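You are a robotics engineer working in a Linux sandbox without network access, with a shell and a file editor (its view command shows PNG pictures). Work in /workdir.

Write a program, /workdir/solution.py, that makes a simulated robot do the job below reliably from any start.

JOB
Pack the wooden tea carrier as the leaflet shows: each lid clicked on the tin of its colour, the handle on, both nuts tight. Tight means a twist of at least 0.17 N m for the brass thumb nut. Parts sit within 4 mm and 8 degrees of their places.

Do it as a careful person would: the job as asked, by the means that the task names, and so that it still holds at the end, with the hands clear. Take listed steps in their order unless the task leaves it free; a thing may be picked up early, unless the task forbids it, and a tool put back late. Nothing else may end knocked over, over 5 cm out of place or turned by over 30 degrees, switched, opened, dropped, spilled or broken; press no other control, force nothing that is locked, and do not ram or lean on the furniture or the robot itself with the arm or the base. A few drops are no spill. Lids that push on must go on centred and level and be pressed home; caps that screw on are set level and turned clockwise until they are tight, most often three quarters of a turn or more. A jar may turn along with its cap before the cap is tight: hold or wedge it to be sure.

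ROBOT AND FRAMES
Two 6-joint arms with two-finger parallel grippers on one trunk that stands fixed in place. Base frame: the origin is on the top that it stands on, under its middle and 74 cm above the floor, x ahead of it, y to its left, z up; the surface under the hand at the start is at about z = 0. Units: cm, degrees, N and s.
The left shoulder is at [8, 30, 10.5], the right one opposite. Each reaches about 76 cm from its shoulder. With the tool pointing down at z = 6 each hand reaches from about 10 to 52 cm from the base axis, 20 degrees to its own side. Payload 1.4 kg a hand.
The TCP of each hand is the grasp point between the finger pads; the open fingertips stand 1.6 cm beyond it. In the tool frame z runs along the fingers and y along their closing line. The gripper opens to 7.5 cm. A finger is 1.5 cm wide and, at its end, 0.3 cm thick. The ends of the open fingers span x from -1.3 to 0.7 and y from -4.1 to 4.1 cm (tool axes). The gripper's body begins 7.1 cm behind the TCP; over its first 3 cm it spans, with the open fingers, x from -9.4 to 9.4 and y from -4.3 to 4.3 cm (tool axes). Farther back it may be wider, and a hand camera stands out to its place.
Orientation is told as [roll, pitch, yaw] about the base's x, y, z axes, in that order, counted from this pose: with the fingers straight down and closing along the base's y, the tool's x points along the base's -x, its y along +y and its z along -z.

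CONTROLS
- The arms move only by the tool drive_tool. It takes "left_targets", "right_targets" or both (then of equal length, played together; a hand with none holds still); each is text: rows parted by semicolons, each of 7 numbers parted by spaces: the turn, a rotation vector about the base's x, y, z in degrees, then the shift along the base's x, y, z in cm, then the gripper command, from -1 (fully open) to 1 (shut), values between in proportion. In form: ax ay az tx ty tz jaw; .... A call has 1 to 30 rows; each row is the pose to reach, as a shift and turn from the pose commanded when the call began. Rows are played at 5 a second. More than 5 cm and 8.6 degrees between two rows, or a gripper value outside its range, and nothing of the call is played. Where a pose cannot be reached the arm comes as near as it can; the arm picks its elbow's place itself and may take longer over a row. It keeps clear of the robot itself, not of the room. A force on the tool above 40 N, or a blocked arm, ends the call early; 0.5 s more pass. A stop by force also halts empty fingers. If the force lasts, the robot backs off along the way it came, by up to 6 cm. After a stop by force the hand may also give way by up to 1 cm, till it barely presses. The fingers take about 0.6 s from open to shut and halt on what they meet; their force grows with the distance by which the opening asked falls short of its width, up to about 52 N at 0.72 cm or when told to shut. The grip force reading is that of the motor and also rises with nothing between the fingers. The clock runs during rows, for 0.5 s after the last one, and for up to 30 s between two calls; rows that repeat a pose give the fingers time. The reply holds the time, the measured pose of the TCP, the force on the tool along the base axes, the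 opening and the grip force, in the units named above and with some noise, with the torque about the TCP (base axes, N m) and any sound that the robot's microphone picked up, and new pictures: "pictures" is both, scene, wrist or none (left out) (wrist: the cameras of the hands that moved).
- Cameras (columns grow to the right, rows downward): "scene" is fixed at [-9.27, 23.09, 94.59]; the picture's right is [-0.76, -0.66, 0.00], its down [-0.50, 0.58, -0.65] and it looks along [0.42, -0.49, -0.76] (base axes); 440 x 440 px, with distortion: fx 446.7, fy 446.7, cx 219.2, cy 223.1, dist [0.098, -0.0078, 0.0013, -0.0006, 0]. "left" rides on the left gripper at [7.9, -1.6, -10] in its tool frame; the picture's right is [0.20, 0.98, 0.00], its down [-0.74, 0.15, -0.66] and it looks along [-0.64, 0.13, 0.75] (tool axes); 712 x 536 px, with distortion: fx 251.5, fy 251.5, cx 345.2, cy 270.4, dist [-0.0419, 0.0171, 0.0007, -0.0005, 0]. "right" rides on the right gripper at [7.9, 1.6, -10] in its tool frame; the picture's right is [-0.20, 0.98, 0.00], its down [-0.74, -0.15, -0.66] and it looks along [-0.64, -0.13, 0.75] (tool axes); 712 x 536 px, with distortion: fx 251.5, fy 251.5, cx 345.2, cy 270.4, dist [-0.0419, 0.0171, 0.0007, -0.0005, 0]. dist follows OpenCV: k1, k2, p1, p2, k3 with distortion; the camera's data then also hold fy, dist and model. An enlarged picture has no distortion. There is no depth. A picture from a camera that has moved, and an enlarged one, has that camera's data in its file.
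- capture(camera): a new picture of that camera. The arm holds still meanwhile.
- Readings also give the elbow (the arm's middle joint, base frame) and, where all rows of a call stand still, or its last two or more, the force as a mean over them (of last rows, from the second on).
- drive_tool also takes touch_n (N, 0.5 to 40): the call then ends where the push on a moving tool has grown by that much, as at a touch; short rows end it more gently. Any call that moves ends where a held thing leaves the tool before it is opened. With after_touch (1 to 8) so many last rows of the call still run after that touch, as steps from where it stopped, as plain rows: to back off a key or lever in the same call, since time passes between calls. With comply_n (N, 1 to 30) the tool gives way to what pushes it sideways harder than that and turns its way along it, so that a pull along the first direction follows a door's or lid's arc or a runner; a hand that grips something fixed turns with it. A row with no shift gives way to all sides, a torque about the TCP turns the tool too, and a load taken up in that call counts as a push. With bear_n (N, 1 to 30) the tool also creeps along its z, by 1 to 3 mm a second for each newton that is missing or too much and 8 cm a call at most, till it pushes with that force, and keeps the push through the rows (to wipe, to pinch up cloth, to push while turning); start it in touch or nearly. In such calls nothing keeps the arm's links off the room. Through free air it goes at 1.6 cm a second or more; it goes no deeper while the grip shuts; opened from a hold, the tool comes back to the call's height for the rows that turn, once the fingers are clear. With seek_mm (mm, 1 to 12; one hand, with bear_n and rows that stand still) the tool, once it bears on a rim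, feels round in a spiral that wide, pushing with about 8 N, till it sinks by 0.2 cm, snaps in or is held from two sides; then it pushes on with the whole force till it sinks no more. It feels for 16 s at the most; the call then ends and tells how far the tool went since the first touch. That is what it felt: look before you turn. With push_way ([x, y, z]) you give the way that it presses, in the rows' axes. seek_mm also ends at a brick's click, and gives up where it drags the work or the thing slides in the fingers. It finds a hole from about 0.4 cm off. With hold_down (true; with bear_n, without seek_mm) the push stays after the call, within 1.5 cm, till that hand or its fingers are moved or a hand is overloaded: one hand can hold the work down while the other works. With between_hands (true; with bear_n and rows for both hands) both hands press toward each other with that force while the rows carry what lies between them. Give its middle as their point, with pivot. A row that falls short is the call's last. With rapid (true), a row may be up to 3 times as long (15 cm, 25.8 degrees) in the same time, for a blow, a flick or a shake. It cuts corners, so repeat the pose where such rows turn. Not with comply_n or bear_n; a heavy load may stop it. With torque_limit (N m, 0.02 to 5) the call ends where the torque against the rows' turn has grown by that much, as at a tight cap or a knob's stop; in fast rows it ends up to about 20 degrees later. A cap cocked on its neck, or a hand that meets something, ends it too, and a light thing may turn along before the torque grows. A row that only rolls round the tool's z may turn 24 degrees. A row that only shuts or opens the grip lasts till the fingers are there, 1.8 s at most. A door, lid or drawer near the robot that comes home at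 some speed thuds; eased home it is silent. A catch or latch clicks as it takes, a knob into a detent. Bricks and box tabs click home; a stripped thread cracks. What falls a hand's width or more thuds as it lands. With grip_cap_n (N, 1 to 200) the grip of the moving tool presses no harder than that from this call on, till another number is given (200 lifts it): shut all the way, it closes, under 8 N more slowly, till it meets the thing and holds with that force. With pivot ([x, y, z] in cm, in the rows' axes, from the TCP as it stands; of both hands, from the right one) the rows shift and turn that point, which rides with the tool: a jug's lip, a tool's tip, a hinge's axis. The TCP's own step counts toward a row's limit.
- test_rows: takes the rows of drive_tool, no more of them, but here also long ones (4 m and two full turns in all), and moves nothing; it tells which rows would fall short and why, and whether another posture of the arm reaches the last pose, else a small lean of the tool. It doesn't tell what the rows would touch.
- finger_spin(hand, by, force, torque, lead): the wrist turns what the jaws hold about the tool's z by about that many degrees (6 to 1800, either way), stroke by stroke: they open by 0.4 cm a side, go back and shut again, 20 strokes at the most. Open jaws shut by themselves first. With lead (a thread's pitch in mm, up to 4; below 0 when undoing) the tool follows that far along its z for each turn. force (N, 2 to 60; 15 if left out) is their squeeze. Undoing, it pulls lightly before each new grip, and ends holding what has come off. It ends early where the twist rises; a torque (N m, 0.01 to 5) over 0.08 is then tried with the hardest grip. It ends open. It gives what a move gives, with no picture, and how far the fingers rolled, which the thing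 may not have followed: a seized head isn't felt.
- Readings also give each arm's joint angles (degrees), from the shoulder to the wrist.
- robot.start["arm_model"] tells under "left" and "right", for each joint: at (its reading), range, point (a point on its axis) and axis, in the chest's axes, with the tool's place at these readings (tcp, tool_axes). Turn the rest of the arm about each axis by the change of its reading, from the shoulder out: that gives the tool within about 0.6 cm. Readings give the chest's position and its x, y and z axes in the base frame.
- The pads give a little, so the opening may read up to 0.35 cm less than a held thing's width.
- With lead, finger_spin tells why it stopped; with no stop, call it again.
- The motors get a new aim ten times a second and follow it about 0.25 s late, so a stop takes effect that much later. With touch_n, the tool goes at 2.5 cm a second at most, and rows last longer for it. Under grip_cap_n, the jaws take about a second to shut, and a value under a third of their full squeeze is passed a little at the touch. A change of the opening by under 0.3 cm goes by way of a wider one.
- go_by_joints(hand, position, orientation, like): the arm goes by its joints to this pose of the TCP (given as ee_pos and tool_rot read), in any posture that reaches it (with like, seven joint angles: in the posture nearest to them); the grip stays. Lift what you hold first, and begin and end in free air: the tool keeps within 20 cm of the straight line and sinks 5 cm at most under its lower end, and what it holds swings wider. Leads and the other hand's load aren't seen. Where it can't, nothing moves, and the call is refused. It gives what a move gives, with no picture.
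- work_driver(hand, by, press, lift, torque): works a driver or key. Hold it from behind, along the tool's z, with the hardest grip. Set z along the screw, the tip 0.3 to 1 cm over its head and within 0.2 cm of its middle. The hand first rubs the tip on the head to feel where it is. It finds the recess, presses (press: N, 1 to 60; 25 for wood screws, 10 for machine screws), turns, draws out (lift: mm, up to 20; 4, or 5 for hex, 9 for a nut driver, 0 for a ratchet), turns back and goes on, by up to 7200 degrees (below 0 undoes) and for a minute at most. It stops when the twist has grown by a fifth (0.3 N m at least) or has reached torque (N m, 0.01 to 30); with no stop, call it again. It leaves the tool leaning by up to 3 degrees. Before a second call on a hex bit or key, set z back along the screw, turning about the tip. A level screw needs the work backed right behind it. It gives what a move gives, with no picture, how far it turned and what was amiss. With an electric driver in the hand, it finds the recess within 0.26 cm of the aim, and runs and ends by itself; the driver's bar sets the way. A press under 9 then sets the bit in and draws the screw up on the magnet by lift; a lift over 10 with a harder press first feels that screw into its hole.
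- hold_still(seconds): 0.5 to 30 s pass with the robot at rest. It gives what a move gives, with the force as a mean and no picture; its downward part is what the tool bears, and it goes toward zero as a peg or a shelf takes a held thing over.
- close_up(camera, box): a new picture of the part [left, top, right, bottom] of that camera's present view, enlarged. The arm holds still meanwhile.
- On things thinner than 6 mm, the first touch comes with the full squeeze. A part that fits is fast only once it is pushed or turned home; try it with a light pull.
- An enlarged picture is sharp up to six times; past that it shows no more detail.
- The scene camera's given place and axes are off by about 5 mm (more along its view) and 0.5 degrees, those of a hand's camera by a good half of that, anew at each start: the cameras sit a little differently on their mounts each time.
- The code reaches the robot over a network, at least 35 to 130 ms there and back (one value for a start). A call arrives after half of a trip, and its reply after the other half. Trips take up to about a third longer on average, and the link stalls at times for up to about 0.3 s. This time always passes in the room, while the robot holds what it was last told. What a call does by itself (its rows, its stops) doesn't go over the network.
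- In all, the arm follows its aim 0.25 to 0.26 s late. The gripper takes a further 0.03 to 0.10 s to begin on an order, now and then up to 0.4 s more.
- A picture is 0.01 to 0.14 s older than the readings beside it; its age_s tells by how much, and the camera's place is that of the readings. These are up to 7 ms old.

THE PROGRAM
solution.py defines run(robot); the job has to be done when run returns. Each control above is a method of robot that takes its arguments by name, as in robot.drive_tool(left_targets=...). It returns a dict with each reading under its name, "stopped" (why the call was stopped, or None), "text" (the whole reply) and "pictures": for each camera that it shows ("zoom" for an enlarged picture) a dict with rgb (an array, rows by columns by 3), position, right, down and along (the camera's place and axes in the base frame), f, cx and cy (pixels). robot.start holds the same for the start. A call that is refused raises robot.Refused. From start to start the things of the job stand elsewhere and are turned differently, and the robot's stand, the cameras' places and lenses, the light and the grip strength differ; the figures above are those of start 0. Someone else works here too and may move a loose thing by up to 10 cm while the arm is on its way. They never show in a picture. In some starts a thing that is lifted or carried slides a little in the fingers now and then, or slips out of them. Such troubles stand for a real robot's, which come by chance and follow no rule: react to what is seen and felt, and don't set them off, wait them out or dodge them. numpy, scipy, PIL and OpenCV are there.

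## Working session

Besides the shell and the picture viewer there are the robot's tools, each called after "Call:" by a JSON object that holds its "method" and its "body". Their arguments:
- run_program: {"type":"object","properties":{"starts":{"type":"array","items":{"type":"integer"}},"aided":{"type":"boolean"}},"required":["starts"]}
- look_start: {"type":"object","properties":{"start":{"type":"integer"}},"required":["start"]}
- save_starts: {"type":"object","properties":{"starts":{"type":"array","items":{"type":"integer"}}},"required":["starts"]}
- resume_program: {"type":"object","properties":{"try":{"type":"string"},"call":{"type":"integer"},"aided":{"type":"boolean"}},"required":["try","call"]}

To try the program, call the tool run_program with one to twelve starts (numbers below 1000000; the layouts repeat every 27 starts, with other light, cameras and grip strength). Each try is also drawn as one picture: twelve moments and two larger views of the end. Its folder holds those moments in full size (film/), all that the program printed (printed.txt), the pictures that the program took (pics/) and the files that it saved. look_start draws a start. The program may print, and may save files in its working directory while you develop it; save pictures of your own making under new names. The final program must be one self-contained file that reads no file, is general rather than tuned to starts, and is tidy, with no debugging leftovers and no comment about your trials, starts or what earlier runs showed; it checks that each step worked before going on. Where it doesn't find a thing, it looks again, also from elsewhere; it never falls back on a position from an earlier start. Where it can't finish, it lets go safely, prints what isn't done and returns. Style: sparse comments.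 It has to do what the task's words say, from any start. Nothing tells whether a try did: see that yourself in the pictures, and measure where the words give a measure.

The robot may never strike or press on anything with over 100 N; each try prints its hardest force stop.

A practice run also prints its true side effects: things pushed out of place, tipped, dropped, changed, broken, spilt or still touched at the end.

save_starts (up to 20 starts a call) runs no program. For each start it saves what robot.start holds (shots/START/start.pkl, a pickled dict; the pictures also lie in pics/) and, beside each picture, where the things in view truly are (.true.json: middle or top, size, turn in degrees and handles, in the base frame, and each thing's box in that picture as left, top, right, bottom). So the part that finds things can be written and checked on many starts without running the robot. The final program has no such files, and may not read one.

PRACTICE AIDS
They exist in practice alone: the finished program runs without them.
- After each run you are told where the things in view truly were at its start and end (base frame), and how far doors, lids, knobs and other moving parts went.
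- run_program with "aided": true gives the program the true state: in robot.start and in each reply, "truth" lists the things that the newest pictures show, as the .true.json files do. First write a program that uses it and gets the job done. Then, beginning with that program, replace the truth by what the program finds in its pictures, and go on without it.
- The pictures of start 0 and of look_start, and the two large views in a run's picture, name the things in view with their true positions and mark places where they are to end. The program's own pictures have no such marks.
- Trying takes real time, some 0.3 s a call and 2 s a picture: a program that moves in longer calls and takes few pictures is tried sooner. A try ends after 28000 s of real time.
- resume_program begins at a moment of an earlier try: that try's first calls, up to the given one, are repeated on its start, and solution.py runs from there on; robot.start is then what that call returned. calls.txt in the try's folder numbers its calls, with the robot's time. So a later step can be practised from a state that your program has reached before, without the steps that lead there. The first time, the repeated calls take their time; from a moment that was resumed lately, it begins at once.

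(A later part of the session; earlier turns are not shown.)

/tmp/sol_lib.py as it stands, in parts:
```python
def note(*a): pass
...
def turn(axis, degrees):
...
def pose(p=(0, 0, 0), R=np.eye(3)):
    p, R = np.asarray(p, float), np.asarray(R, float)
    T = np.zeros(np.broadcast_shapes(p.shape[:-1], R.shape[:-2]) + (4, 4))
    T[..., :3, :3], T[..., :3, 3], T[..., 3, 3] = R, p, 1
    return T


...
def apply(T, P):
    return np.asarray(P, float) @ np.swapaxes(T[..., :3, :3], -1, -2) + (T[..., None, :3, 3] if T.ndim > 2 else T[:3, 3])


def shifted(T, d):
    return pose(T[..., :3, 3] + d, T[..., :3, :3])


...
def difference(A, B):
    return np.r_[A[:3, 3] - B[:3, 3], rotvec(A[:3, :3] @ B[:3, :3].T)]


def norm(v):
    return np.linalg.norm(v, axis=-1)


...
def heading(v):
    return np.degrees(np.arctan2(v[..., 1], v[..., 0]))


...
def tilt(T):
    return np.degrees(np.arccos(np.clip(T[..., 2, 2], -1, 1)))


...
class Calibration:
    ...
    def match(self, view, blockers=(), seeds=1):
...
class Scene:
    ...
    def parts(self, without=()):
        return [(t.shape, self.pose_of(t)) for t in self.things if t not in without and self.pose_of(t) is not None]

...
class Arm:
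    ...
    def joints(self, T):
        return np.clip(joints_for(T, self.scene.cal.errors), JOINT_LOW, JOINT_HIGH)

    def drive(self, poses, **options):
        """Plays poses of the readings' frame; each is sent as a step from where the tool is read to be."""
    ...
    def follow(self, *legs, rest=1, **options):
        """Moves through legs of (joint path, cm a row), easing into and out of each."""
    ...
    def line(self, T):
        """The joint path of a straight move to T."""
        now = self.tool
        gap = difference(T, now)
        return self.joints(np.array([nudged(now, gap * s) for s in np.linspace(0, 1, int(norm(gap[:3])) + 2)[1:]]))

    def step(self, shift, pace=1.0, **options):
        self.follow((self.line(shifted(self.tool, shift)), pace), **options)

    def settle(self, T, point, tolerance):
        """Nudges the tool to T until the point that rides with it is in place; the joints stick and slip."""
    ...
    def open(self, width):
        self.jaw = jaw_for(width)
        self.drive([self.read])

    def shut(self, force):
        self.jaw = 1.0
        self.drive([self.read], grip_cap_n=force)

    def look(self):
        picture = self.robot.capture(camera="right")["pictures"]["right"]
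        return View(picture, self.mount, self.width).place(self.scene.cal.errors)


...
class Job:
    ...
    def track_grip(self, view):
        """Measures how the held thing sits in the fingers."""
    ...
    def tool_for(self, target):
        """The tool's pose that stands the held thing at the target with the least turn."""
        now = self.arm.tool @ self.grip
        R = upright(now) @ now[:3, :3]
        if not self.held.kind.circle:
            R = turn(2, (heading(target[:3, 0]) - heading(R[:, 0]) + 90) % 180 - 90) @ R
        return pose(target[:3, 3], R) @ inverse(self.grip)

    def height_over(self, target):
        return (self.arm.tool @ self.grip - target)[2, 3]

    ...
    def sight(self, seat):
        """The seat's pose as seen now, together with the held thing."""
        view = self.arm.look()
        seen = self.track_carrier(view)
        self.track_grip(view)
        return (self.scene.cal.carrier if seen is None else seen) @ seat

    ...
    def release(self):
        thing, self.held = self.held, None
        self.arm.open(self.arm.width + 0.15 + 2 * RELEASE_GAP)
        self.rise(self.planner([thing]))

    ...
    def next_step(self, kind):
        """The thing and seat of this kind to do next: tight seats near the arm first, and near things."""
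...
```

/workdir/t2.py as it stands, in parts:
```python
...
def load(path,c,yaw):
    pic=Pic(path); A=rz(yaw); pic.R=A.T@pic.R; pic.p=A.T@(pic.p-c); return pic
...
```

```bash
cd /workdir; cut -c1-260 runs/017_start2/notes.txt; python3 - <<'E'
import cv2,glob,numpy as np
ims=[cv2.resize(cv2.imread(f),(300,300)) for f in sorted(glob.glob('runs/017_start2/pics/*_zoom.png'))]
while len(ims)%5: ims.append(ims[0]*0)
cv2.imwrite('v/a.png',np.vstack([np.hstack(ims[i:i+5]) for i in range(0,len(ims),5)]))
E
```

```text
   carrier #0 1.0 32 [ 0.02 -0.03  0.01 -0.03 -0.03 -0.12] [0.03 0.22 0.05 0.25 0.2  0.19]
   grip #0 0.93 39 [ 0.06  0.01  0.05  0.04  0.12 -0.  ] [0.03 0.07 0.09 1.31 0.67 0.02]
   down [-0.    0.08  0.74 -0.25  0.15  0.  ] [0.  0.9 1.4] [-0.03  0.   -0.06]
   down [-0.02  0.07  0.62 -0.15  0.15  0.  ] [1.8 0.6 0.6] [0.   0.03 0.  ]
   down [ 0.01  0.12  0.49 -0.15  0.25  0.  ] [-0.7 -0.2 -1.6] [-0.06  0.01 -0.03]
   down [-0.02  0.15  0.48  0.05 -0.05  0.  ] [3.4 1.6 5.2] [-0.03  0.04  0.02]
[[  10.27   -5.77  106.21   81.99   89.35   99.18]
 [  10.25   -2.48  103.17   81.72   89.35   79.17]
 [  11.32    0.63  100.11   81.66   89.33   60.24]
 [  13.22    3.24   97.4    81.74   89.31   42.13]
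 [  15.68    5.11   95.38   81.87   89.28   24.6 ]
 [  18.48    6.09   94.29   81.97   89.25    7.39]
 [  21.38    6.08   94.29   81.97   89.21   -9.7 ]
 [  24.17    5.1    95.37   81.87   89.18  -26.91]
 [  26.64    3.21   97.39   81.74   89.15  -44.45]
 [  28.53    0.6   100.1    81.66   89.13  -62.56]
 [  29.59   -2.52  103.15   81.73   89.11  -81.49]
 [  29.57   -5.8   106.19   81.99   89.11 -101.52]
 [  28.25   -8.87  108.86   82.42   89.13 -116.5 ]
 [  25.61  -11.28  110.83   82.88   89.16 -116.5 ]
 [  21.94  -12.62  111.89   83.19   89.2  -116.5 ]
 [  17.87  -12.61  111.89   83.18   89.25  116.5 ]
 [  14.2   -11.26  110.84   82.88   89.3   116.5 ]
 [  11.57   -8.84  108.87   82.42   89.33  116.5 ]
 [  10.27   -5.77  106.21   81.99   89.35   99.18]] [ 27.61  -0.12  99.7   81.8   87.41 -63.46]
   shut 2.41 [3.4 1.6 5.2] [-0.03  0.04  0.02] 21.2
   turned 0 0.0 [ 0.04 -0.01  1.17] [-1.5 -0.5  1.6] [-0.02 -0.05  0.07] 2.41
   turned 0 70.0 [-0.01 -0.05  1.14] [0.6 1.2 3.2] [-0.01 -0.06  0.05] 2.41
   nut #1 0.71 [ 0.02  0.01  0.45  0.09  0.15 -0.  ]
      settle [-0.06 -0.02  0.07] 0.6
   shut 2.39 [0.1 0.2 0.4] [-0.09  0.03 -0.01] 22.1
   turned 1 -18.0 [-0.05 -0.05  0.89] [-2.4 -0.9 -0.3] [-0.02 -0.03  0.04] 2.39
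   turned 1 70.0 [-0.07  0.05  0.92] [1.7 2.1 0. ] [-0.07  0.05  0.07] 2.39
   nut #3 0.8 [ 0.01  0.    0.35  0.03  0.03 -0.  ]
      settle [-0.05  0.09  0.08] 0.4
      settle [0.06 0.02 0.03] 0.3
   shut 2.41 [-1.2 -0.2 -0.1] [ 0.06 -0.15 -0.03] 21.8
   turned 2 -17.0 [-0.09 -0.05  0.92] [-0.9  0.6  0. ] [-0.08  0.03  0.02] 2.41
   turned 2 70.0 [-0.1   0.1   0.92] [-3.  -0.2 -1.1] [-0.02 -0.12 -0.07] 2.41
   nut #5 0.75 [ 0.03  0.    0.34  0.05  0.11 -0.  ]
      settle [-0.03 -0.06 -0.04] 0.4
   shut 2.44 [0.5 0.1 0.1] [-0.03  0.07  0.03] 22.2
   turned 3 -17.0 [-0.07 -0.05  0.97] [-1.7 -1.  -0.9] [ 0.06 -0.02  0.07] 2.44
   turned 3 70.0 [-0.09  0.05  0.89] [-2.4 -0.4  0.3] [ 0.08 -0.18  0.02] 2.44
   nut #7 0.79 [0.02 0.   0.3  0.07 0.11 0.  ]
      settle [-0.21 -0.02  0.06] 0.5
      settle [-0.06 -0.01 -0.05] 0.4
   shut 2.4 [2.5 0.4 0.9] [-0.08  0.13  0.05] 22.9
   turned 4 -17.0 [-0.15 -0.1   0.94] [-0.6  0.1 -1.3] [0.07 0.04 0.03] 2.4
   turned 4 70.0 [-0.13  0.1   0.94] [ 0.1 -0.7 -0.8] [0.04 0.02 0.06] 2.4
   nut #9 0.77 [ 0.   -0.01  0.28  0.07  0.04 -0.  ]
      settle [-0.19  0.06  0.09] 0.8
      settle [ 0.05  0.09 -0.01] 0.4
      settle [ 0.05 -0.03  0.03] 0.4
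   shut 2.42 [0.2 0.9 0. ] [ 0.02 -0.09 -0.01] 22.1
   turned 5 -17.0 [-0.08 -0.06  0.93] [2.8 0.7 1.6] [0.   0.05 0.  ] 2.41
   turned 5 70.0 [-0.11  0.03  0.91] [1.6 1.2 0.7] [-0.05  0.08  0.05] 2.41
   nut #11 0.73 [0.01 0.   0.18 0.07 0.07 0.  ]
      settle [-0.18 -0.15  0.02] 0.5
      settle [-0.02  0.01  0.08] 0.5
   shut 2.4 [2.1 1.2 1.4] [-0.13  0.08 -0.05] 22.1
   turned 6 -17.0 [-0.1  -0.02  0.9 ] [ 2.9  0.7 -0.9] [0.05 0.08 0.07] 2.4
   turned 6 70.0 [-0.11  0.04  0.95] [ 2.4  2.2 -1.2] [-0.05  0.09  0.07] 2.39
   nut #13 0.72 [0.01 0.   0.09 0.05 0.08 0.  ]
      settle [-0.11 -0.03  0.05] 0.4
      settle [ 0.04 -0.02  0.04] 0.3
   shut 2.44 [-0.1  0.2 -0.3] [-0.08  0.12  0.  ] 21.8
   turned 7 -18.0 [-0.12 -0.09  0.92] [-2.  -0.5  0.2] [-0.02 -0.02  0.02] 2.44
   turned 7 69.0 [-0.11  0.06  0.91] [ 0.9  1.4 -0.2] [-0.01 -0.05  0.03] 2.44
   nut #15 0.7 [-0.01  0.    0.1   0.04  0.01  0.  ]
      settle [-0.25 -0.04 -0.07] 0.8
      settle [0.08 0.05 0.07] 0.3
      settle [ 0.07  0.   -0.04] 0.3
   shut 2.38 [0.3 0.4 0.8] [ 0.04  0.04 -0.02] 21.9
   turned 8 -17.0 [-0.09 -0.1   0.92] [-0.9 -0.1 -0.5] [0.02 0.01 0.02] 2.38
   turned 8 69.0 [-0.11  0.06  0.91] [1.6 0.8 0.5] [-0.04  0.07  0.03] 2.38
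   nut #17 0.67 [ 0.01 -0.01  0.07  0.07  0.04 -0.  ]
      settle [-0.18 -0.1   0.08] 0.4
      settle [ 0.04 -0.02 -0.01] 0.3
   shut 2.38 [-1.8  0.5 -0.8] [-0.02 -0.12 -0.02] 22.3
   turned 9 -17.0 [-0.09 -0.05  0.95] [-3.  -0.5  0.1] [-0.03 -0.1   0.03] 2.37
   turned 9 70.0 [-0.12  0.07  0.92] [2.7 0.7 2.5] [-0.05  0.09  0.07] 2.37
   nut #19 0.69 [ 0.   -0.   -0.03  0.04  0.04 -0.  ]
      settle [-0.02 -0.02  0.07] 0.4
   shut 2.41 [1.  1.3 0.5] [-0.09  0.04  0.01] 21.9
   turned 10 -18.0 [-0.1  -0.08  0.94] [-2.1  0.   0.8] [-0.08 -0.1   0.05] 2.39
   turned 10 70.0 [-0.08  0.06  0.93] [0.9 1.6 0.5] [ 0.02 -0.09  0.02] 2.41
   nut #21 0.65 [ 0.01  0.   -0.04  0.06  0.06  0.  ]
      settle [-0.12 -0.08  0.03] 0.4
      settle [ 0.    0.04 -0.04] 0.4
   shut 2.41 [-3.9 -0.5 -0.7] [ 0.1  -0.12 -0.04] 22.2
   turned 11 -17.0 [-0.11 -0.08  0.92] [1.2 2.1 3.7] [-0.05 -0.09  0.05] 2.4
   >> call 106 drive_tool t 1098.9 [29.15, -21.36, 14.44] [-2.6, 0.3, 0.9] | stopped in row 14 (right hand): the torque grew by the amount asked; the commanded pose is now the measured one
   turned 11 33.0 [0.09 0.02 0.94] [-2.6  0.3  0.9] [ 0.   -0.01 -0.07] 2.39
CHECKPOINT 0 call 639 done 16
   still [-1.9 -0.2 -0.8] [-0.04  0.02 -0.07]
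   nut #23 0.69 [ 0.01  0.02 -0.17 -0.01  0.07 -0.  ]
      settle [-0.08 -0.05  0.12] 0.6
      settle [-0.04  0.03  0.02] 0.6
   shut 2.36 [-0.7 -1.   0.4] [ 0.04 -0.09  0.01] 46.7
   >> call 116 drive_tool t 1114.1 [29.24, -21.48, 14.24] [1.5, 1.2, 1.6] | stopped in row 4 (right hand): the torque grew by the amount asked; the commanded pose is now the measured one
   turned 12 -95.0 [0.02 0.02 0.98] [1.5 1.2 1.6] [-0.06  0.09 -0.08] 2.36
CHECKPOINT 1 call 649 done 16
   still [1.3 0.7 0.8] [ 0.01  0.03 -0.08]
   nut #25 0.67 [-0.01  0.    0.02 -0.1  -0.12 -0.  ]
      settle [0.1  0.04 0.01] 0.3
      settle [-0.05  0.11  0.02] 0.2
      settle [-0.03  0.02  0.04] 0.2
   shut 2.36 [-0.9  0.5  0.3] [ 0.02 -0.04 -0.02] 47.0
   >> call 128 drive_tool t 1135.8 [29.24, -21.48, 14.19] [0.9, 0.1, 1.5] | stopped in row 4 (right hand): the torque grew by the amount asked; the commanded pose is now the measured one
   turned 13 -94.0 [0.01 0.02 0.92] [0.9 0.1 1.5] [ 0.07  0.   -0.04] 2.36
CHECKPOINT 2 call 661 done 16
   still [1.3 0.6 0.4] [-0.03  0.03 -0.1 ]
   nut #27 0.72 [-0.01  0.01  0.06 -0.13 -0.1  -0.  ]
      settle [ 0.02 -0.06 -0.02] 0.4
   shut 2.41 [-0.1  0.2  0.5] [ 0.08 -0.1  -0.01] 46.5
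   >> call 138 drive_tool t 1156.8 [29.27, -21.6, 14.22] [2.0, 1.6, 2.6] | stopped in row 6 (right hand): the torque grew by the amount asked; the commanded pose is now the measured one
   turned 14 -86.0 [ 0.04 -0.09  0.93] [2.  1.6 2.6] [-0.07  0.11 -0.12] 2.36
CHECKPOINT 3 call 671 done 16
   still [1.7 1.3 1.9] [-0.04  0.15 -0.13]
   nut #29 0.72 [-0.02  0.    0.01 -0.12 -0.09 -0.  ]
   carrier #31 0.98 101 [-0.03  0.01 -0.02  0.05 -0.03  0.01] [0.02 0.04 0.05 0.2  0.19 0.1 ]
   seated #31 0.78 73 [ 0.04  0.   -0.05  0.26  0.08  0.  ]
```

View /workdir/v/a.png

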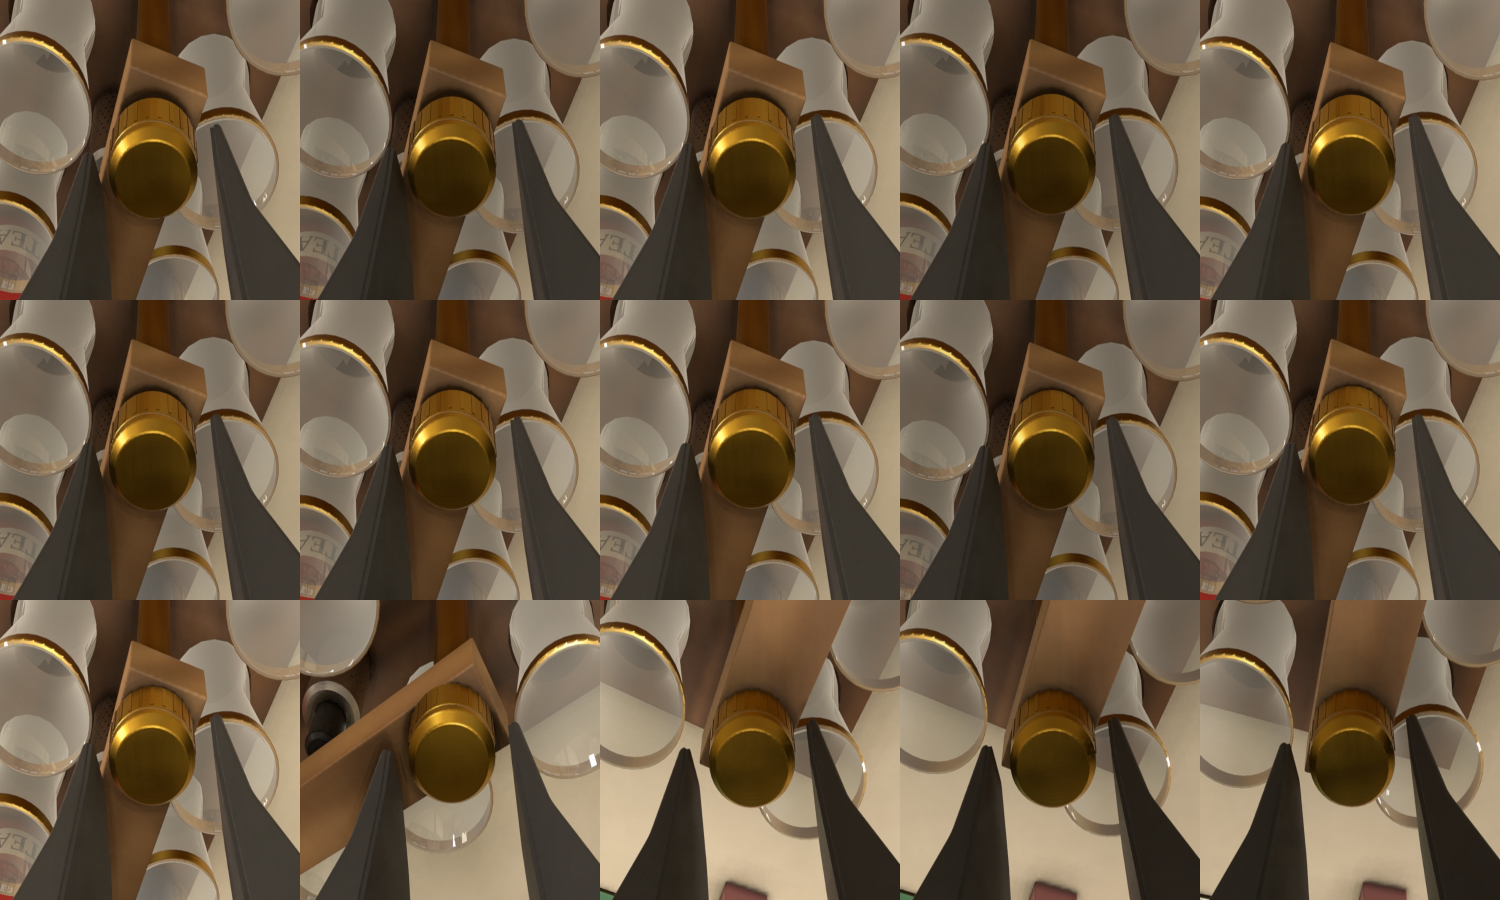

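```bash
cd /workdir && cat > exp5.py <<'E'
def pack(self):
    thing, seat = self.next_step("nut")
    arm, scene = self.arm, self.scene
    target = scene.cal.carrier @ seat
    arm.shut(60)
    for i in range(26):
        T = pose(target[:3, 3], turn(2, -2.5)) @ pose(-target[:3, 3]) @ arm.tool
        arm.follow((arm.line(T), 2.0), rest=3)
        note("  ", i, arm.q[5].round(1), heading((arm.tool)[:3, 0]).round(1), apply(arm.tool, thing.kind.pad) - target[:3, 3], arm.force, arm.torque, arm.width, arm.reply["right_grip_force"])
        if i % 4 == 0:
            view = arm.look()
            fit = scene.cal.match(view, scene.parts())
            note("     carrier", round(fit.support, 2), fit.count, difference(fit.pose, scene.cal.carrier), [(t["centre"], t["yaw"]) for t in arm.robot.log[-1].get("truth", []) if "carrier" in t["name"]])
    thing.seat = seat
    self.release()


Job.pack = pack
E
python3 build.py resume runs/017_start2 0 exp5.py
```

```text
resume at call 639 done 16
```

Call:
{"method": "resume_program", "body": {"try": "017_start2", "call": 639, "aided": true}}

```text
start 2: the program ran to its end; ended at 1137 s after 37 calls; force stops 0; side effects: none; picture: runs/018_start2/film.png
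truly, at the start (base frame, cm): wooden tea carrier middle [29.0, -30.5, 6.5], turned -90.0 degrees; tea glass middle [47.3, -27.5, 3.8], turned -167.0 degrees; tea glass middle [58.3, -26.2, 3.8], turned -85.0 degrees; tea glass middle [46.7, -37.5, 3.8], turned -101.0 degrees; tea glass middle [42.9, -19.5, 3.8], turned 81.0 degrees; tea glass middle [54.5, -43.5, 3.8], turned 37.0 degrees; tea glass middle [55.4, -12.3, 3.8], turned 80.0 degrees; red tin middle [36.2, -70.0, 2.9], turned -135.0 degrees; blue tin middle [14.2, -47.4, 2.9], turned -105.0 degrees; green tin middle [24.7, -51.3, 2.9], turned 35.0 degrees; yellow tin middle [33.0, -51.8, 2.9], turned -9.0 degrees; tea infuser middle [56.5, -35.5, 3.9], turned 162.0 degrees; wooden handle bar middle [18.7, -11.0, 0.7], turned 179.0 degrees; red lid middle [42.4, -52.8, 0.6], turned -9.0 degrees; blue lid middle [49.8, -69.7, 0.6], turned -30.0 degrees; green lid middle [9.9, -59.6, 0.6], turned -125.0 degrees
truly, at the end (base frame, cm): wooden tea carrier middle [29.0, -30.5, 6.5], turned -90.0 degrees; tea glass middle [25.1, -18.1, 4.6], turned -2.0 degrees; tea glass middle [33.1, -18.1, 4.6], turned -33.0 degrees; tea glass middle [25.1, -24.4, 4.6], turned -38.0 degrees; tea glass middle [24.9, -30.5, 4.6], turned 36.0 degrees; tea glass middle [33.1, -30.5, 4.6], turned 36.0 degrees; tea glass middle [33.2, -24.3, 4.6], turned 4.0 degrees; red tin middle [24.9, -36.6, 3.7], turned 180.0 degrees; blue tin middle [33.0, -36.6, 3.7], turned 44.0 degrees; green tin middle [24.8, -42.9, 3.7], turned 12.0 degrees; yellow tin middle [33.1, -42.8, 3.7], turned 15.0 degrees; tea infuser middle [29.0, -27.3, 4.7], turned -168.0 degrees; wooden handle bar middle [29.0, -30.6, 11.5], turned -90.0 degrees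; red lid middle [24.9, -36.6, 6.4], turned -32.0 degrees; blue lid middle [33.0, -36.6, 6.4], turned 90.0 degrees; green lid middle [24.8, -42.9, 6.4], turned -143.0 degrees
calls 38 shots 7 cpu 2
```

```bash
cd /workdir; cut -c1-260 runs/018_start2/notes.txt
```

```text
   >> call 0 start t 1094.9 [29.12, -21.37, 14.42] [-1.8, 0.5, 0.4] | stopped in row 14 (right hand): the torque grew by the amount asked; the commanded pose is now the measured one
   0 35.2 157.6 [ 0.08 -0.05  0.92] [1.8 1.5 1.8] [-0.1  -0.02  0.16] 2.36 56.6
     carrier 0.77 220 [-0.    0.02 -0.03  0.09 -0.02 -0.15] [([29.0, -30.5, 6.5], -90.0)]
   1 36.8 155.7 [ 0.06 -0.09  0.93] [1.6 1.6 0. ] [-0.12 -0.02  0.22] 2.36 56.5
   2 39.1 153.1 [ 0.07 -0.1   0.92] [2.6 2.7 1.6] [-0.27  0.08  0.27] 2.36 56.7
   3 40.7 151.2 [ 0.06 -0.11  0.91] [2.6 2.6 1.9] [-0.2   0.04  0.32] 2.36 57.3
   4 42.4 149.3 [ 0.04 -0.12  0.9 ] [-1.5  0.6 -0.6] [ 0.1  -0.08  0.31] 2.36 57.1
     carrier 0.82 233 [-0.03 -0.01 -0.02  0.08  0.   -0.22] [([29.0, -30.5, 6.5], -90.0)]
   5 44.8 146.6 [ 0.05 -0.11  0.9 ] [-1.3  1.4 -0.4] [-0.11  0.03  0.32] 2.36 56.9
   6 46.3 144.9 [ 0.06 -0.12  0.91] [1.3 1.1 1.5] [ 0.09 -0.11  0.45] 2.36 57.1
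   7 48.9 142.0 [ 0.07 -0.12  0.92] [-0.9  0.9 -2.9] [-0.06 -0.05  0.49] 2.36 56.8
   8 50.5 140.3 [ 0.08 -0.12  0.91] [1.6 0.3 0.3] [ 0.08 -0.11  0.49] 2.36 57.2
     carrier 0.83 223 [-0.01 -0.02 -0.01 -0.01 -0.06 -0.46] [([29.0, -30.5, 6.5], -90.0)]
   9 52.7 137.7 [ 0.09 -0.12  0.89] [1.3 0.9 1.1] [ 0.09 -0.09  0.54] 2.36 56.9
   10 54.7 135.5 [ 0.08 -0.12  0.9 ] [2.2 1.  1.3] [ 0.07 -0.12  0.57] 2.36 57.1
   11 56.9 133.2 [ 0.06 -0.11  0.89] [2.2 0.9 1.4] [ 0.05 -0.08  0.6 ] 2.36 56.9
   12 59.6 130.2 [ 0.06 -0.14  0.9 ] [ 0.8 -0.1 -0.1] [ 0.07 -0.14  0.58] 2.38 57.9
     carrier 0.84 135 [-0.06 -0.08 -0.01  0.04  0.1  -0.49] [([29.0, -30.5, 6.5], -90.0)]
   13 62.3 127.3 [ 0.1  -0.17  0.89] [1.5 1.4 1.8] [-0.01 -0.1   0.43] 2.38 57.9
   14 64.6 124.7 [ 0.12 -0.22  0.91] [-1.   0.   0.2] [ 0.03 -0.13  0.46] 2.37 58.4
   15 66.8 122.4 [ 0.13 -0.25  0.91] [ 0.2 -1.1  1. ] [ 0.08 -0.18  0.43] 2.37 59.1
   16 69.4 119.7 [ 0.14 -0.29  0.9 ] [-0.1 -0.4  1.1] [ 0.09 -0.22  0.41] 2.38 58.8
     carrier 0.78 101 [-0.09 -0.01 -0.02  0.02  0.01 -0.49] [([29.0, -30.5, 6.5], -90.0)]
   17 71.5 117.6 [ 0.13 -0.29  0.89] [-0.3 -0.8  0.4] [ 0.07 -0.11  0.46] 2.37 58.7
   18 74.8 114.2 [ 0.14 -0.34  0.9 ] [1.4 0.  2.9] [ 0.   -0.17  0.32] 2.37 58.2
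   19 77.3 111.7 [ 0.12 -0.34  0.9 ] [ 1.3 -0.7  1.7] [ 0.05 -0.18  0.36] 2.38 58.5
   20 79.9 109.1 [ 0.09 -0.31  0.88] [-1.8 -2.2  0.8] [ 0.11 -0.28  0.28] 2.37 57.5
     carrier 0.81 98 [-0.08  0.09 -0.03  0.11 -0.1  -0.27] [([29.0, -30.5, 6.5], -90.0)]
   21 82.0 107.0 [ 0.04 -0.27  0.9 ] [ 0.7 -2.4  0.4] [ 0.07 -0.09  0.47] 2.37 57.5
   22 84.0 104.9 [ 0.03 -0.28  0.9 ] [ 2.3 -1.2  2.5] [ 0.   -0.09  0.47] 2.37 57.4
   23 86.2 102.7 [ 0.04 -0.25  0.9 ] [ 0.7 -0.6  1.5] [ 0.03 -0.17  0.54] 2.35 57.7
   24 88.7 100.1 [ 0.02 -0.24  0.9 ] [0.3 0.1 2. ] [-0.01 -0.21  0.5 ] 2.35 56.8
     carrier 0.78 88 [-0.1  -0.   -0.04  0.07  0.09 -0.54] [([29.0, -30.5, 6.5], -90.0)]
   25 91.1 97.8 [-0.01 -0.26  0.88] [ 2.1 -1.4  5. ] [-0.07 -0.15  0.56] 2.29 56.1
```

```bash
cd /workdir && cat > exp6.py <<'E'
def pack(self):
    thing, seat = self.next_step("nut")
    arm, scene = self.arm, self.scene
    target = self.sight(seat)
    for off in ((0, 0), (0.15, 0), (-0.15, 0), (0, 0.15), (0, -0.15), (0.28, 0), (-0.28, 0), (0, 0.28), (0, -0.28), (0.42, 0), (0, -0.42), (0, 0)):
        arm.settle(shifted(self.tool_for(target), np.r_[off, 1.0]), self.grip[:3, 3], 0.05)
        note("offset", off, (arm.tool @ self.grip - target)[:3, 3])
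        for _ in range(3):
            arm.step(-0.3 * Z, 0.4, rest=0)
            note("   down", (arm.tool @ self.grip - target)[:3, 3], arm.force)
        arm.step(0.95 * Z, rest=0)
        self.track_grip(arm.look())


Job.pack = pack
E
python3 build.py resume runs/016_start2 3 exp6.py
```

```text
resume at call 533 done 16
```

Call:
{"method": "resume_program", "body": {"try": "016_start2", "call": 533, "aided": false}}

```text
start 2: the program ran to its end; ended at 897 s after 93 calls; force stops 0; side effects: tc nut0 is still touched; picture: runs/019_start2/film.png
truly, at the start (base frame, cm): wooden tea carrier middle [29.0, -30.5, 6.5], turned -90.0 degrees; tea glass middle [47.3, -27.5, 3.8], turned -167.0 degrees; tea glass middle [58.3, -26.2, 3.8], turned -85.0 degrees; tea glass middle [46.7, -37.5, 3.8], turned -101.0 degrees; tea glass middle [42.9, -19.5, 3.8], turned 81.0 degrees; tea glass middle [54.5, -43.5, 3.8], turned 37.0 degrees; tea glass middle [55.4, -12.3, 3.8], turned 80.0 degrees; red tin middle [36.2, -70.0, 2.9], turned -135.0 degrees; blue tin middle [14.2, -47.4, 2.9], turned -105.0 degrees; green tin middle [24.7, -51.3, 2.9], turned 35.0 degrees; yellow tin middle [33.0, -51.8, 2.9], turned -9.0 degrees; tea infuser middle [56.5, -35.5, 3.9], turned 162.0 degrees; wooden handle bar middle [18.7, -11.0, 0.7], turned 179.0 degrees; red lid middle [42.4, -52.8, 0.6], turned -9.0 degrees; blue lid middle [49.8, -69.7, 0.6], turned -30.0 degrees; green lid middle [9.9, -59.6, 0.6], turned -125.0 degrees
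truly, at the end (base frame, cm): wooden tea carrier middle [29.1, -30.4, 6.5], turned -90.0 degrees; tea glass middle [25.1, -18.0, 4.6], turned -2.0 degrees; tea glass middle [33.3, -18.0, 4.6], turned -33.0 degrees; tea glass middle [25.2, -24.3, 4.6], turned -39.0 degrees; tea glass middle [25.1, -30.5, 4.6], turned 35.0 degrees; tea glass middle [33.3, -30.5, 4.6], turned 36.0 degrees; tea glass middle [33.3, -24.3, 4.6], turned 4.0 degrees; red tin middle [25.0, -36.5, 3.7], turned 179.0 degrees; green tin middle [24.9, -42.9, 3.7], turned 12.0 degrees; tea infuser middle [29.1, -27.3, 4.7], turned -169.0 degrees; wooden handle bar middle [29.2, -30.5, 11.5], turned -90.0 degrees; red lid middle [25.0, -36.5, 6.4], turned -32.0 degrees; blue lid middle [33.1, -36.6, 6.4], turned 90.0 degrees; green lid middle [24.9, -42.9, 6.4], turned -143.0 degrees; yellow lid middle [33.2, -42.8, 6.4], turned 83.0 degrees; brass thumb nut middle [29.0, -21.8, 14.3], turned 130.0 degrees
calls 94 shots 13 cpu 2
```

```bash
cd /workdir; grep -v settle runs/019_start2/notes.txt | cut -c1-100
```

```text
   carrier #0 1.0 32 [ 0.02 -0.03  0.01 -0.03 -0.03 -0.11] [0.03 0.22 0.05 0.25 0.2  0.19]
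   grip #0 0.93 38 [ 0.05  0.01  0.05  0.04  0.13 -0.  ] [0.03 0.08 0.1  1.31 0.68 0.02]
offset (0, 0) [ 0.04 -0.02  0.93]
   down [-0.04 -0.07  0.69] [2.1 1.9 0.9]
   down [0.01 0.02 0.46] [ 0.4  0.3 -1.8]
   down [ 0.02 -0.03  0.38] [ 1.4  2.6 10.7]
   grip #1 0.94 39 [-0.09 -0.    0.01  0.04  0.88  0.  ] [0.03 0.08 0.1  1.29 0.67 0.03]
offset (0.15, 0) [0.13 0.03 0.98]
   down [0.2  0.   0.72] [1.3 1.2 1. ]
   down [ 0.19 -0.01  0.61] [2.  1.6 7.7]
   down [ 0.04 -0.    0.34] [ 2.4  1.7 11.3]
   grip #2 0.94 39 [-0.13 -0.01 -0.04  0.06  0.61  0.  ] [0.03 0.08 0.09 1.34 0.68 0.03]
offset (-0.15, 0) [-0.16 -0.03  0.99]
   down [-0.19 -0.01  0.66] [2.6 0.1 3.8]
   down [-0.19 -0.03  0.63] [1.5 1.  7. ]
   down [-0.22 -0.23  0.42] [ 1.7  1.  10.4]
   grip #3 0.83 30 [-0.04 -0.01 -0.2   0.02 -0.25  0.  ] [0.04 0.09 0.1  1.45 0.69 0.04]
offset (0, 0.15) [-0.04  0.16  0.91]
   down [-0.03  0.18  0.63] [ 2.4 -0.5  2.1]
   down [-0.    0.13  0.58] [2.3 1.  9.3]
   down [0.05 0.13 0.49] [ 0.8  0.6 15.4]
   grip #4 0.8 28 [-0.    0.02 -0.06  0.02 -0.32  0.  ] [0.04 0.09 0.1  1.37 0.69 0.04]
offset (0, -0.15) [-0.03 -0.16  0.99]
   down [-0.02 -0.15  0.8 ] [0.6 0.6 0. ]
   down [ 0.03 -0.11  0.63] [2.9 0.7 6.8]
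   down [-0.   -0.12  0.55] [ 1.4  0.5 11.8]
   grip #5 0.85 31 [-0.01  0.01 -0.02  0.04 -0.47 -0.  ] [0.04 0.08 0.09 1.4  0.69 0.04]
offset (0.28, 0) [0.31 0.01 0.98]
   down [ 0.25 -0.01  0.64] [2.9 1.4 3.3]
   down [0.22 0.02 0.61] [1.8 0.7 7.1]
   down [ 0.25 -0.05  0.5 ] [ 0.6  1.9 14. ]
   grip #6 0.82 29 [-0.01 -0.02 -0.06 -0.02 -0.51 -0.  ] [0.04 0.09 0.1  1.53 0.69 0.03]
offset (-0.28, 0) [-0.27 -0.04  1.  ]
   down [-0.36 -0.07  0.75] [2.5 0.9 3.3]
   down [-0.34 -0.1   0.67] [1.1 1.1 9.1]
   down [-0.42 -0.3   0.5 ] [ 1.4  0.  11.3]
   grip #7 0.5 16 [-0.2  -0.02  0.05  0.01  0.05  0.  ] [0.04 0.12 0.13 1.93 0.7  0.03]
offset (0, 0.28) [-0.04  0.28  1.1 ]
   down [-0.03  0.27  0.85] [ 0.4 -0.9  0. ]
   down [-0.03  0.26  0.54] [ 1.4 -0.7  1. ]
   down [-0.    0.24  0.49] [ 1.4  1.3 10.9]
   grip #8 0.68 20 [-0.18 -0.06  0.19 -0.    1.43 -0.  ] [0.04 0.1  0.11 2.13 0.7  0.03]
offset (0, -0.28) [-0.01 -0.28  1.06]
   down [-0.03 -0.31  0.75] [ 1.5  1.5 -0.1]
   down [ 0.01 -0.34  0.52] [1.7 0.8 1.2]
   down [-0.01 -0.32  0.15] [1.9 0.3 2.3]
   grip #9 0.73 23 [-0.07 -0.02  0.09 -0.01  0.5  -0.  ] [0.04 0.1  0.1  1.92 0.7  0.05]
offset (0.42, 0) [ 0.39 -0.04  1.05]
   down [0.4  0.02 0.76] [0.1 0.3 0.2]
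   down [ 0.37 -0.02  0.42] [0.9 0.3 1. ]
   down [ 0.37 -0.06  0.13] [1.7 1.3 3.2]
   grip #10 0.71 23 [-0.02 -0.    0.03 -0.01  0.25 -0.  ] [0.04 0.1  0.11 1.9  0.7  0.05]
offset (0, -0.42) [-0.04 -0.44  1.08]
   down [-0.19 -0.54  0.8 ] [1.7 0.8 0. ]
   down [-0.14 -0.56  0.48] [-2.1  0.3 -1.6]
   down [-0.2  -0.57  0.13] [1.4 0.5 0. ]
   grip #11 0.69 23 [ 0.   -0.   -0.   -0.01  0.44 -0.  ] [0.04 0.1  0.1  1.88 0.7  0.05]
offset (0, 0) [0.04 0.01 1.02]
   down [ 0.02 -0.04  0.73] [1.2 0.6 0. ]
   down [ 0.03 -0.05  0.5 ] [2.3 2.  0.4]
   down [0.05 0.   0.15] [-1.   0.   0.4]
   grip #12 0.76 25 [ 0.   -0.    0.   -0.01 -0.06  0.  ] [0.04 0.1  0.1  1.7  0.69 0.05]
```

```bash
cd /workdir && cat > exp6.py <<'E'
def pack(self):
    thing, seat = self.next_step("nut")
    arm, scene = self.arm, self.scene
    arm.shut(50)
    target = self.sight(seat)

    def twist(angle, **options):
        foot = (arm.tool @ self.grip)[:3, 3]
        T = np.array([pose(foot, turn(2, y)) @ pose(-foot) @ arm.tool for y in np.linspace(0, angle, 20)[1:]])
        arm.follow((arm.joints(T), 2.8), **options)
        note("   twist", angle, (arm.tool @ self.grip - target)[:3, 3], round(tilt(arm.tool @ self.grip), 1), arm.force, arm.torque)

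    def pull():
        z = self.height_over(target)
        arm.step(0.4 * Z, 0.4)
        note("   pull", round(self.height_over(target) - z, 2), arm.force)
        return self.height_over(target) - z < 0.2

    twist(-60)
    for off in ((0, 0), (0.17, 0), (-0.17, 0), (0, 0.17), (0, -0.17), (0, 0.27), (0.27, 0)):
        target = self.sight(seat)
        arm.settle(shifted(self.tool_for(target), np.r_[off, 0.9]), self.grip[:3, 3], 0.05)
        note("offset", off, (arm.tool @ self.grip - target)[:3, 3])
        arm.drive([arm.read] * 8, bear_n=2)
        note("   bear", (arm.tool @ self.grip - target)[:3, 3], arm.force)
        twist(80, bear_n=2)
        twist(-40, bear_n=2)
        if not pull():
            arm.step(-0.4 * Z, 0.4)
            twist(-120, bear_n=2)
            pull()
            twist(170)
            twist(-90) if pull() is False else note("STUCK")
        else:
            twist(50)
            twist(-90) if pull() is False else note("STUCK")


Job.pack = pack
E
python3 build.py resume runs/016_start2 3 exp6.py
```

```text
resume at call 533 done 16
```

Call:
{"method": "resume_program", "body": {"try": "016_start2", "call": 533, "aided": false}}

```text
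start 2: the program ran to its end; ended at 1085 s after 108 calls; force stops 0; side effects: tc nut0 is still touched; tc glass0 is still touched; picture: runs/020_start2/film.png
truly, at the start (base frame, cm): wooden tea carrier middle [29.0, -30.5, 6.5], turned -90.0 degrees; tea glass middle [47.3, -27.5, 3.8], turned -167.0 degrees; tea glass middle [58.3, -26.2, 3.8], turned -85.0 degrees; tea glass middle [46.7, -37.5, 3.8], turned -101.0 degrees; tea glass middle [42.9, -19.5, 3.8], turned 81.0 degrees; tea glass middle [54.5, -43.5, 3.8], turned 37.0 degrees; tea glass middle [55.4, -12.3, 3.8], turned 80.0 degrees; red tin middle [36.2, -70.0, 2.9], turned -135.0 degrees; blue tin middle [14.2, -47.4, 2.9], turned -105.0 degrees; green tin middle [24.7, -51.3, 2.9], turned 35.0 degrees; yellow tin middle [33.0, -51.8, 2.9], turned -9.0 degrees; tea infuser middle [56.5, -35.5, 3.9], turned 162.0 degrees; wooden handle bar middle [18.7, -11.0, 0.7], turned 179.0 degrees; red lid middle [42.4, -52.8, 0.6], turned -9.0 degrees; blue lid middle [49.8, -69.7, 0.6], turned -30.0 degrees; green lid middle [9.9, -59.6, 0.6], turned -125.0 degrees
truly, at the end (base frame, cm): wooden tea carrier middle [29.9, -30.0, 6.5], turned -91.0 degrees; tea glass middle [26.7, -17.0, 4.9], turned -8.0 degrees; tea glass middle [34.3, -17.6, 4.6], turned -34.0 degrees; tea glass middle [25.9, -23.8, 4.6], turned -44.0 degrees; tea glass middle [25.8, -30.0, 4.6], turned 34.0 degrees; tea glass middle [34.1, -30.2, 4.6], turned 35.0 degrees; tea glass middle [34.2, -23.9, 4.6], turned 3.0 degrees; red tin middle [25.7, -36.1, 3.7], turned 178.0 degrees; blue tin middle [33.8, -36.3, 3.7], turned 43.0 degrees; green tin middle [25.4, -42.4, 3.7], turned 11.0 degrees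; tea infuser middle [29.9, -26.8, 4.7], turned -169.0 degrees; wooden handle bar middle [30.0, -29.9, 11.5], turned -92.0 degrees; red lid middle [25.7, -36.1, 6.4], turned -33.0 degrees; blue lid middle [33.8, -36.3, 6.4], turned 88.0 degrees; green lid middle [25.4, -42.4, 6.4], turned -144.0 degrees; brass thumb nut middle [23.3, -18.3, 7.6], turned -80.0 degrees
calls 109 shots 8 cpu 3
```

```bash
cd /workdir; grep -v -e settle -e carrier runs/020_start2/notes.txt | cut -c1-160
```

```text
   grip #0 0.92 36 [ 0.06  0.01  0.05  0.03  0.19 -0.  ] [0.03 0.08 0.1  1.28 0.68 0.02]
   twist -60 [-0.16  0.12  0.93] 0.4 [-0.2  0.3 -0.6] [0.02 0.01 0.  ]
   grip #1 1.0 40 [ 0.   -0.01 -0.   -0.06 -0.73  0.  ] [0.07 0.04 0.1  0.83 1.06 0.02]
offset (0, 0) [0.02 0.02 0.92]
   bear [0.06 0.07 0.44] [1.1 0.1 1.7]
   twist 80 [-0.14  0.3   0.42] 1.6 [1.6 1.4 3.9] [ 0.09 -0.04 -0.18]
   twist -40 [0.05 0.21 0.38] 1.1 [-1.7 -0.4  2.7] [ 0.08 -0.05  0.03]
   pull 0.06 [-4.1 -2.  -7.1]
   twist 50 [-0.09  0.18  0.59] 1.4 [1.6 0.1 0.6] [ 0.02  0.03 -0.03]
   pull 0.34 [ 0.1  0.2 -0.8]
STUCK
   grip #2 0.96 36 [ 0.13 -0.01  0.02  0.01  2.19 -0.  ] [0.04 0.07 0.09 1.27 0.95 0.03]
offset (0.17, 0) [ 0.17 -0.04  0.9 ]
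   bear [ 0.13 -0.1   0.61] [1.2 1.6 3.3]
   twist 80 [-3.72  2.82 -2.54] 3.4 [1.4 0.3 0.1] [-0.03  0.01 -0.02]
   twist -40 [-6.69  4.29 -2.53] 5.4 [0.8 0.7 0.6] [-0.05  0.02  0.02]
   pull 0.36 [-1.  -1.1 -1.2]
   twist -120 [-7.13  4.5  -6.  ] 5.5 [0.5 0.8 0.5] [ 0.03 -0.03  0.05]
   pull 0.41 [-0.1  0.  -1.1]
   >> call 29 drive_tool t 897.9 [15.52, -23.05, 8.61] [2.8, 0.3, 2.6] | right hand out of reach, approached as far as the arm can: row 6 (row 6: the arm would 
   twist 170 [-7.61 -2.75 -5.36] 10.2 [ 0.2 -4.8  8.8] [ 0.35 -0.51 -0.38]
   pull 0.14 [-1.9 -3.8  2.5]
STUCK
   grip #3 0.81 31 [ 0.03 -0.01  0.    0.05  1.26  0.  ] [0.06 0.04 0.12 1.17 1.17 0.07]
offset (-0.17, 0) [-0.14 -0.01  0.86]
   bear [-0.21  0.04  0.43] [1.9 0.2 0.8]
   twist 80 [-0.03 -0.6  -0.22] 2.1 [ 2.4 -1.2  4.1] [ 0.04 -0.01 -0.04]
   twist -40 [ 0.13 -0.36 -0.23] 1.9 [-0.1  0.3  3.8] [-0.07 -0.06  0.06]
   pull 0.12 [ 0.   0.  -2.1]
   twist 50 [ 0.17 -0.24  0.14] 1.7 [3.2 0.7 2.4] [-0.05 -0.04 -0.01]
   pull 0.21 [-0.8 -1.4 -1.3]
STUCK
   grip #4 0.95 38 [-0.03  0.01  0.02  0.03 -0.12 -0.  ] [0.05 0.08 0.1  1.04 0.99 0.05]
offset (0, 0.17) [0.02 0.21 0.91]
   bear [-0.03  0.21  0.57] [0.4 0.9 3.7]
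   twist 80 [-3.07  2.38 -2.52] 3.3 [0.6 1.3 0.2] [0.04 0.05 0.  ]
   twist -40 [-6.02  3.89 -2.53] 5.7 [1.8 0.9 0.2] [-0.01 -0.01 -0.01]
   pull 0.33 [-0.5 -0.2 -1.8]
   twist -120 [-6.45  4.07 -5.9 ] 5.6 [-0.7 -0.6 -1.4] [-0.01  0.02  0.02]
   pull 0.32 [-0.7 -0.4 -1.5]
   twist 170 [-6.55  3.96 -5.51] 6.2 [-0.9 -0.9  0.5] [-0.01  0.04 -0.01]
   pull 0.31 [ 0.4 -0.9 -1.5]
STUCK
   grip #5 0.86 32 [ 0.09  0.   -0.12 -0.06  0.26  0.  ] [0.05 0.08 0.11 1.   1.04 0.08]
offset (0, -0.17) [ 0.01 -0.16  0.89]
   bear [-0.08 -0.17  0.39] [-1.4 -0.4 -1. ]
   twist 80 [-0.02 -0.26 -0.09] 0.4 [2.  0.  4.4] [-0.04 -0.05  0.  ]
   twist -40 [-0.29 -0.03 -0.14] 0.9 [0.9 0.8 2.1] [-0.02 -0.03  0.06]
   pull 0.37 [-0.3  0.9 -0.8]
   twist -120 [-0.98  1.34 -0.15] 2.8 [0.8 0.6 1.9] [ 0.05 -0.13  0.04]
   pull 0.18 [-1.5 -0.2 -2.3]
   twist 170 [-1.47  0.53 -0.05] 1.6 [2.1 0.2 1. ] [-0.05 -0.01 -0.02]
   pull 0.42 [-0.8 -0.2 -0.6]
STUCK
   grip #6 0.89 35 [-0.04  0.03  0.05  0.05 -0.09 -0.  ] [0.06 0.07 0.1  1.28 0.79 0.07]
offset (0, 0.27) [0.03 0.25 0.97]
   bear [-0.1   0.27  0.61] [0.4 0.  4.1]
   twist 80 [ 0.01 -0.13  0.63] 0.9 [-1.3 -1.   1.1] [ 0.   -0.06  0.  ]
   twist -40 [-0.06  0.14  0.59] 0.7 [-1.5  0.1  2. ] [ 0.05 -0.06  0.03]
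   pull 0.19 [ 0.2  0.6 -1.7]
   twist 50 [-0.84 -0.72  0.79] 1.4 [ 2.  -0.3  0.2] [ 0.02  0.04 -0.01]
   pull 0.52 [2.6 0.4 0.8]
STUCK
   grip #7 0.95 37 [ 0.01 -0.03 -0.02  0.05 -0.2  -0.  ] [0.06 0.07 0.1  0.94 1.04 0.05]
offset (0.27, 0) [ 0.26 -0.02  0.91]
   bear [0.25 0.01 0.65] [0.  0.2 3.5]
   twist 80 [-2.51  1.57 -2.46] 2.6 [0.7 1.2 0.6] [ 0.01  0.02 -0.03]
   twist -40 [-5.43  3.15 -2.54] 4.9 [0.8 0.1 0.9] [-0.01  0.02 -0.01]
   pull 0.3 [-0.1 -1.2 -2. ]
   twist -120 [-5.76  3.29 -5.97] 4.7 [1.2 0.7 1.1] [-0.03  0.02  0.02]
   pull 0.28 [ 0.  -0.7 -1.8]
   twist 170 [-6.22  2.59 -5.56] 6.2 [-1.7 -3.6  2.5] [ 0.15 -0.24 -0.29]
   pull 0.35 [-0.5 -0.5 -1.7]
STUCK
```

```bash
cd /workdir && cat > t22.py <<'E'
import pickle,glob,re,sys,numpy as np
np.set_printoptions(precision=2,suppress=True,linewidth=200)
for run in sorted(glob.glob('runs/01[345]_*')):
    L=pickle.load(open(run+'/log.pkl','rb')); prev=None; out=[]
    for e in L:
        T=e.get('truth')
        if not T or 'right_ee_pos' not in e: continue
        tcp=np.array(e['right_ee_pos'])
        cur=[(t['name'],np.array(t['centre']),t['tilt']) for t in T]
        if prev is not None:
            for n,c,tl in cur:
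                if c[2]>4.0 and 'carrier' not in n: continue
                same=[np.linalg.norm(c-c0) for n0,c0 in seen if n0==n]
                if same and min(same)>0.6 and np.linalg.norm((c-tcp)[:2])>4 and not('glass' in n and len(same)<6): out.append((e['call'],n,c,round(min(same),1),tl,tcp))
        else: seen=[]
        for n,c,tl in cur:
            if not any(n0==n and np.linalg.norm(c-c0)<0.3 for n0,c0 in seen): seen.append((n,c))
        prev=cur
    print(run,len(L)); [print('   ',o) for o in out[:8]]
E
python3 t22.py; for k in 2 5 12 14; do grep -h -e "^put" -e "  grip #" runs/015_start$k/notes.txt | awk '/^put/{k=$2; if($3!="cost")k=$3} /grip/{a[k]=a[k]" "$3} END{for(i in a)print i,a[i]}'; done
```

```text
runs/013_start1 254
runs/013_start14 198
runs/013_start2 262
runs/013_start5 226
runs/014_start12 1
runs/014_start14 1
runs/014_start2 1
runs/014_start5 1
runs/015_start12 231
    (133, 'tea glass', array([ 44.2, -34.4,   3.8]), np.float64(8.9), 0, array([ 45.21, -25.41,  11.04]))
runs/015_start14 550
    (262, 'tea glass', array([46.3,  1.9,  3.8]), np.float64(6.9), 0, array([51.77, -1.21, 11.91]))
runs/015_start2 465
    (223, 'green tin', array([ 16. , -54. ,   2.9]), np.float64(9.1), 0, array([ 24.91, -50.5 ,   9.08]))
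runs/015_start5 327
    (317, 'green tin', array([ 35. , -81.5,   2.9]), np.float64(8.3), 0, array([ 31.33, -74.24,   9.11]))
tin  0.88 0.78 0.51 0.86 0.85 0.61 0.91 0.9 0.63 0.89 0.9 0.68
lid  0.95 0.89 0.29 0.88 0.74 0.27 0.96 0.97 0.8 0.73 0.33 0.92 0.91 0.9 0.95 0.33
infuser  0.87 0.8 0.78
glass  0.84 0.9 0.77 0.87 0.86 0.3 0.84 0.88 0.73 0.76 0.91 0.68 0.82 0.86 0.69 0.94 0.79 0.4
tin  0.95 0.9 0.69 0.91 0.9 0.65 0.93 0.94 0.99 0.97 0.69
infuser  0.51 0.54 0.93 0.9 0.76
glass  0.94 0.95 0.82 0.94 0.89 0.77 0.92 0.97 0.78 0.71 0.72 0.67 0.93 0.92 0.8 0.87 0.89 0.67
tin  0.81 0.89
infuser  0.93 0.85 0.77
glass  0.93 0.92 0.79 0.91 0.94 0.83 0.87 0.9 0.82 0.92 0.9 0.82 0.72 0.71 0.6 0.95 0.94 0.81
tin  0.87 0.71 0.55 0.86 0.82 0.59 0.89 0.88 0.62 0.8 0.68 0.45
lid  0.84 0.78 0.29 0.91 0.84 0.27 0.82 0.78 0.29 0.86 0.78 0.19
infuser  0.85 0.9 0.58
glass  0.44 0.26 0.29 0.26 0.34 0.86 0.91 0.7 0.91 0.88 0.78 0.84 0.9 0.68 0.75 0.81 0.85 0.89 0.78 0.86 0.8 0.7
```

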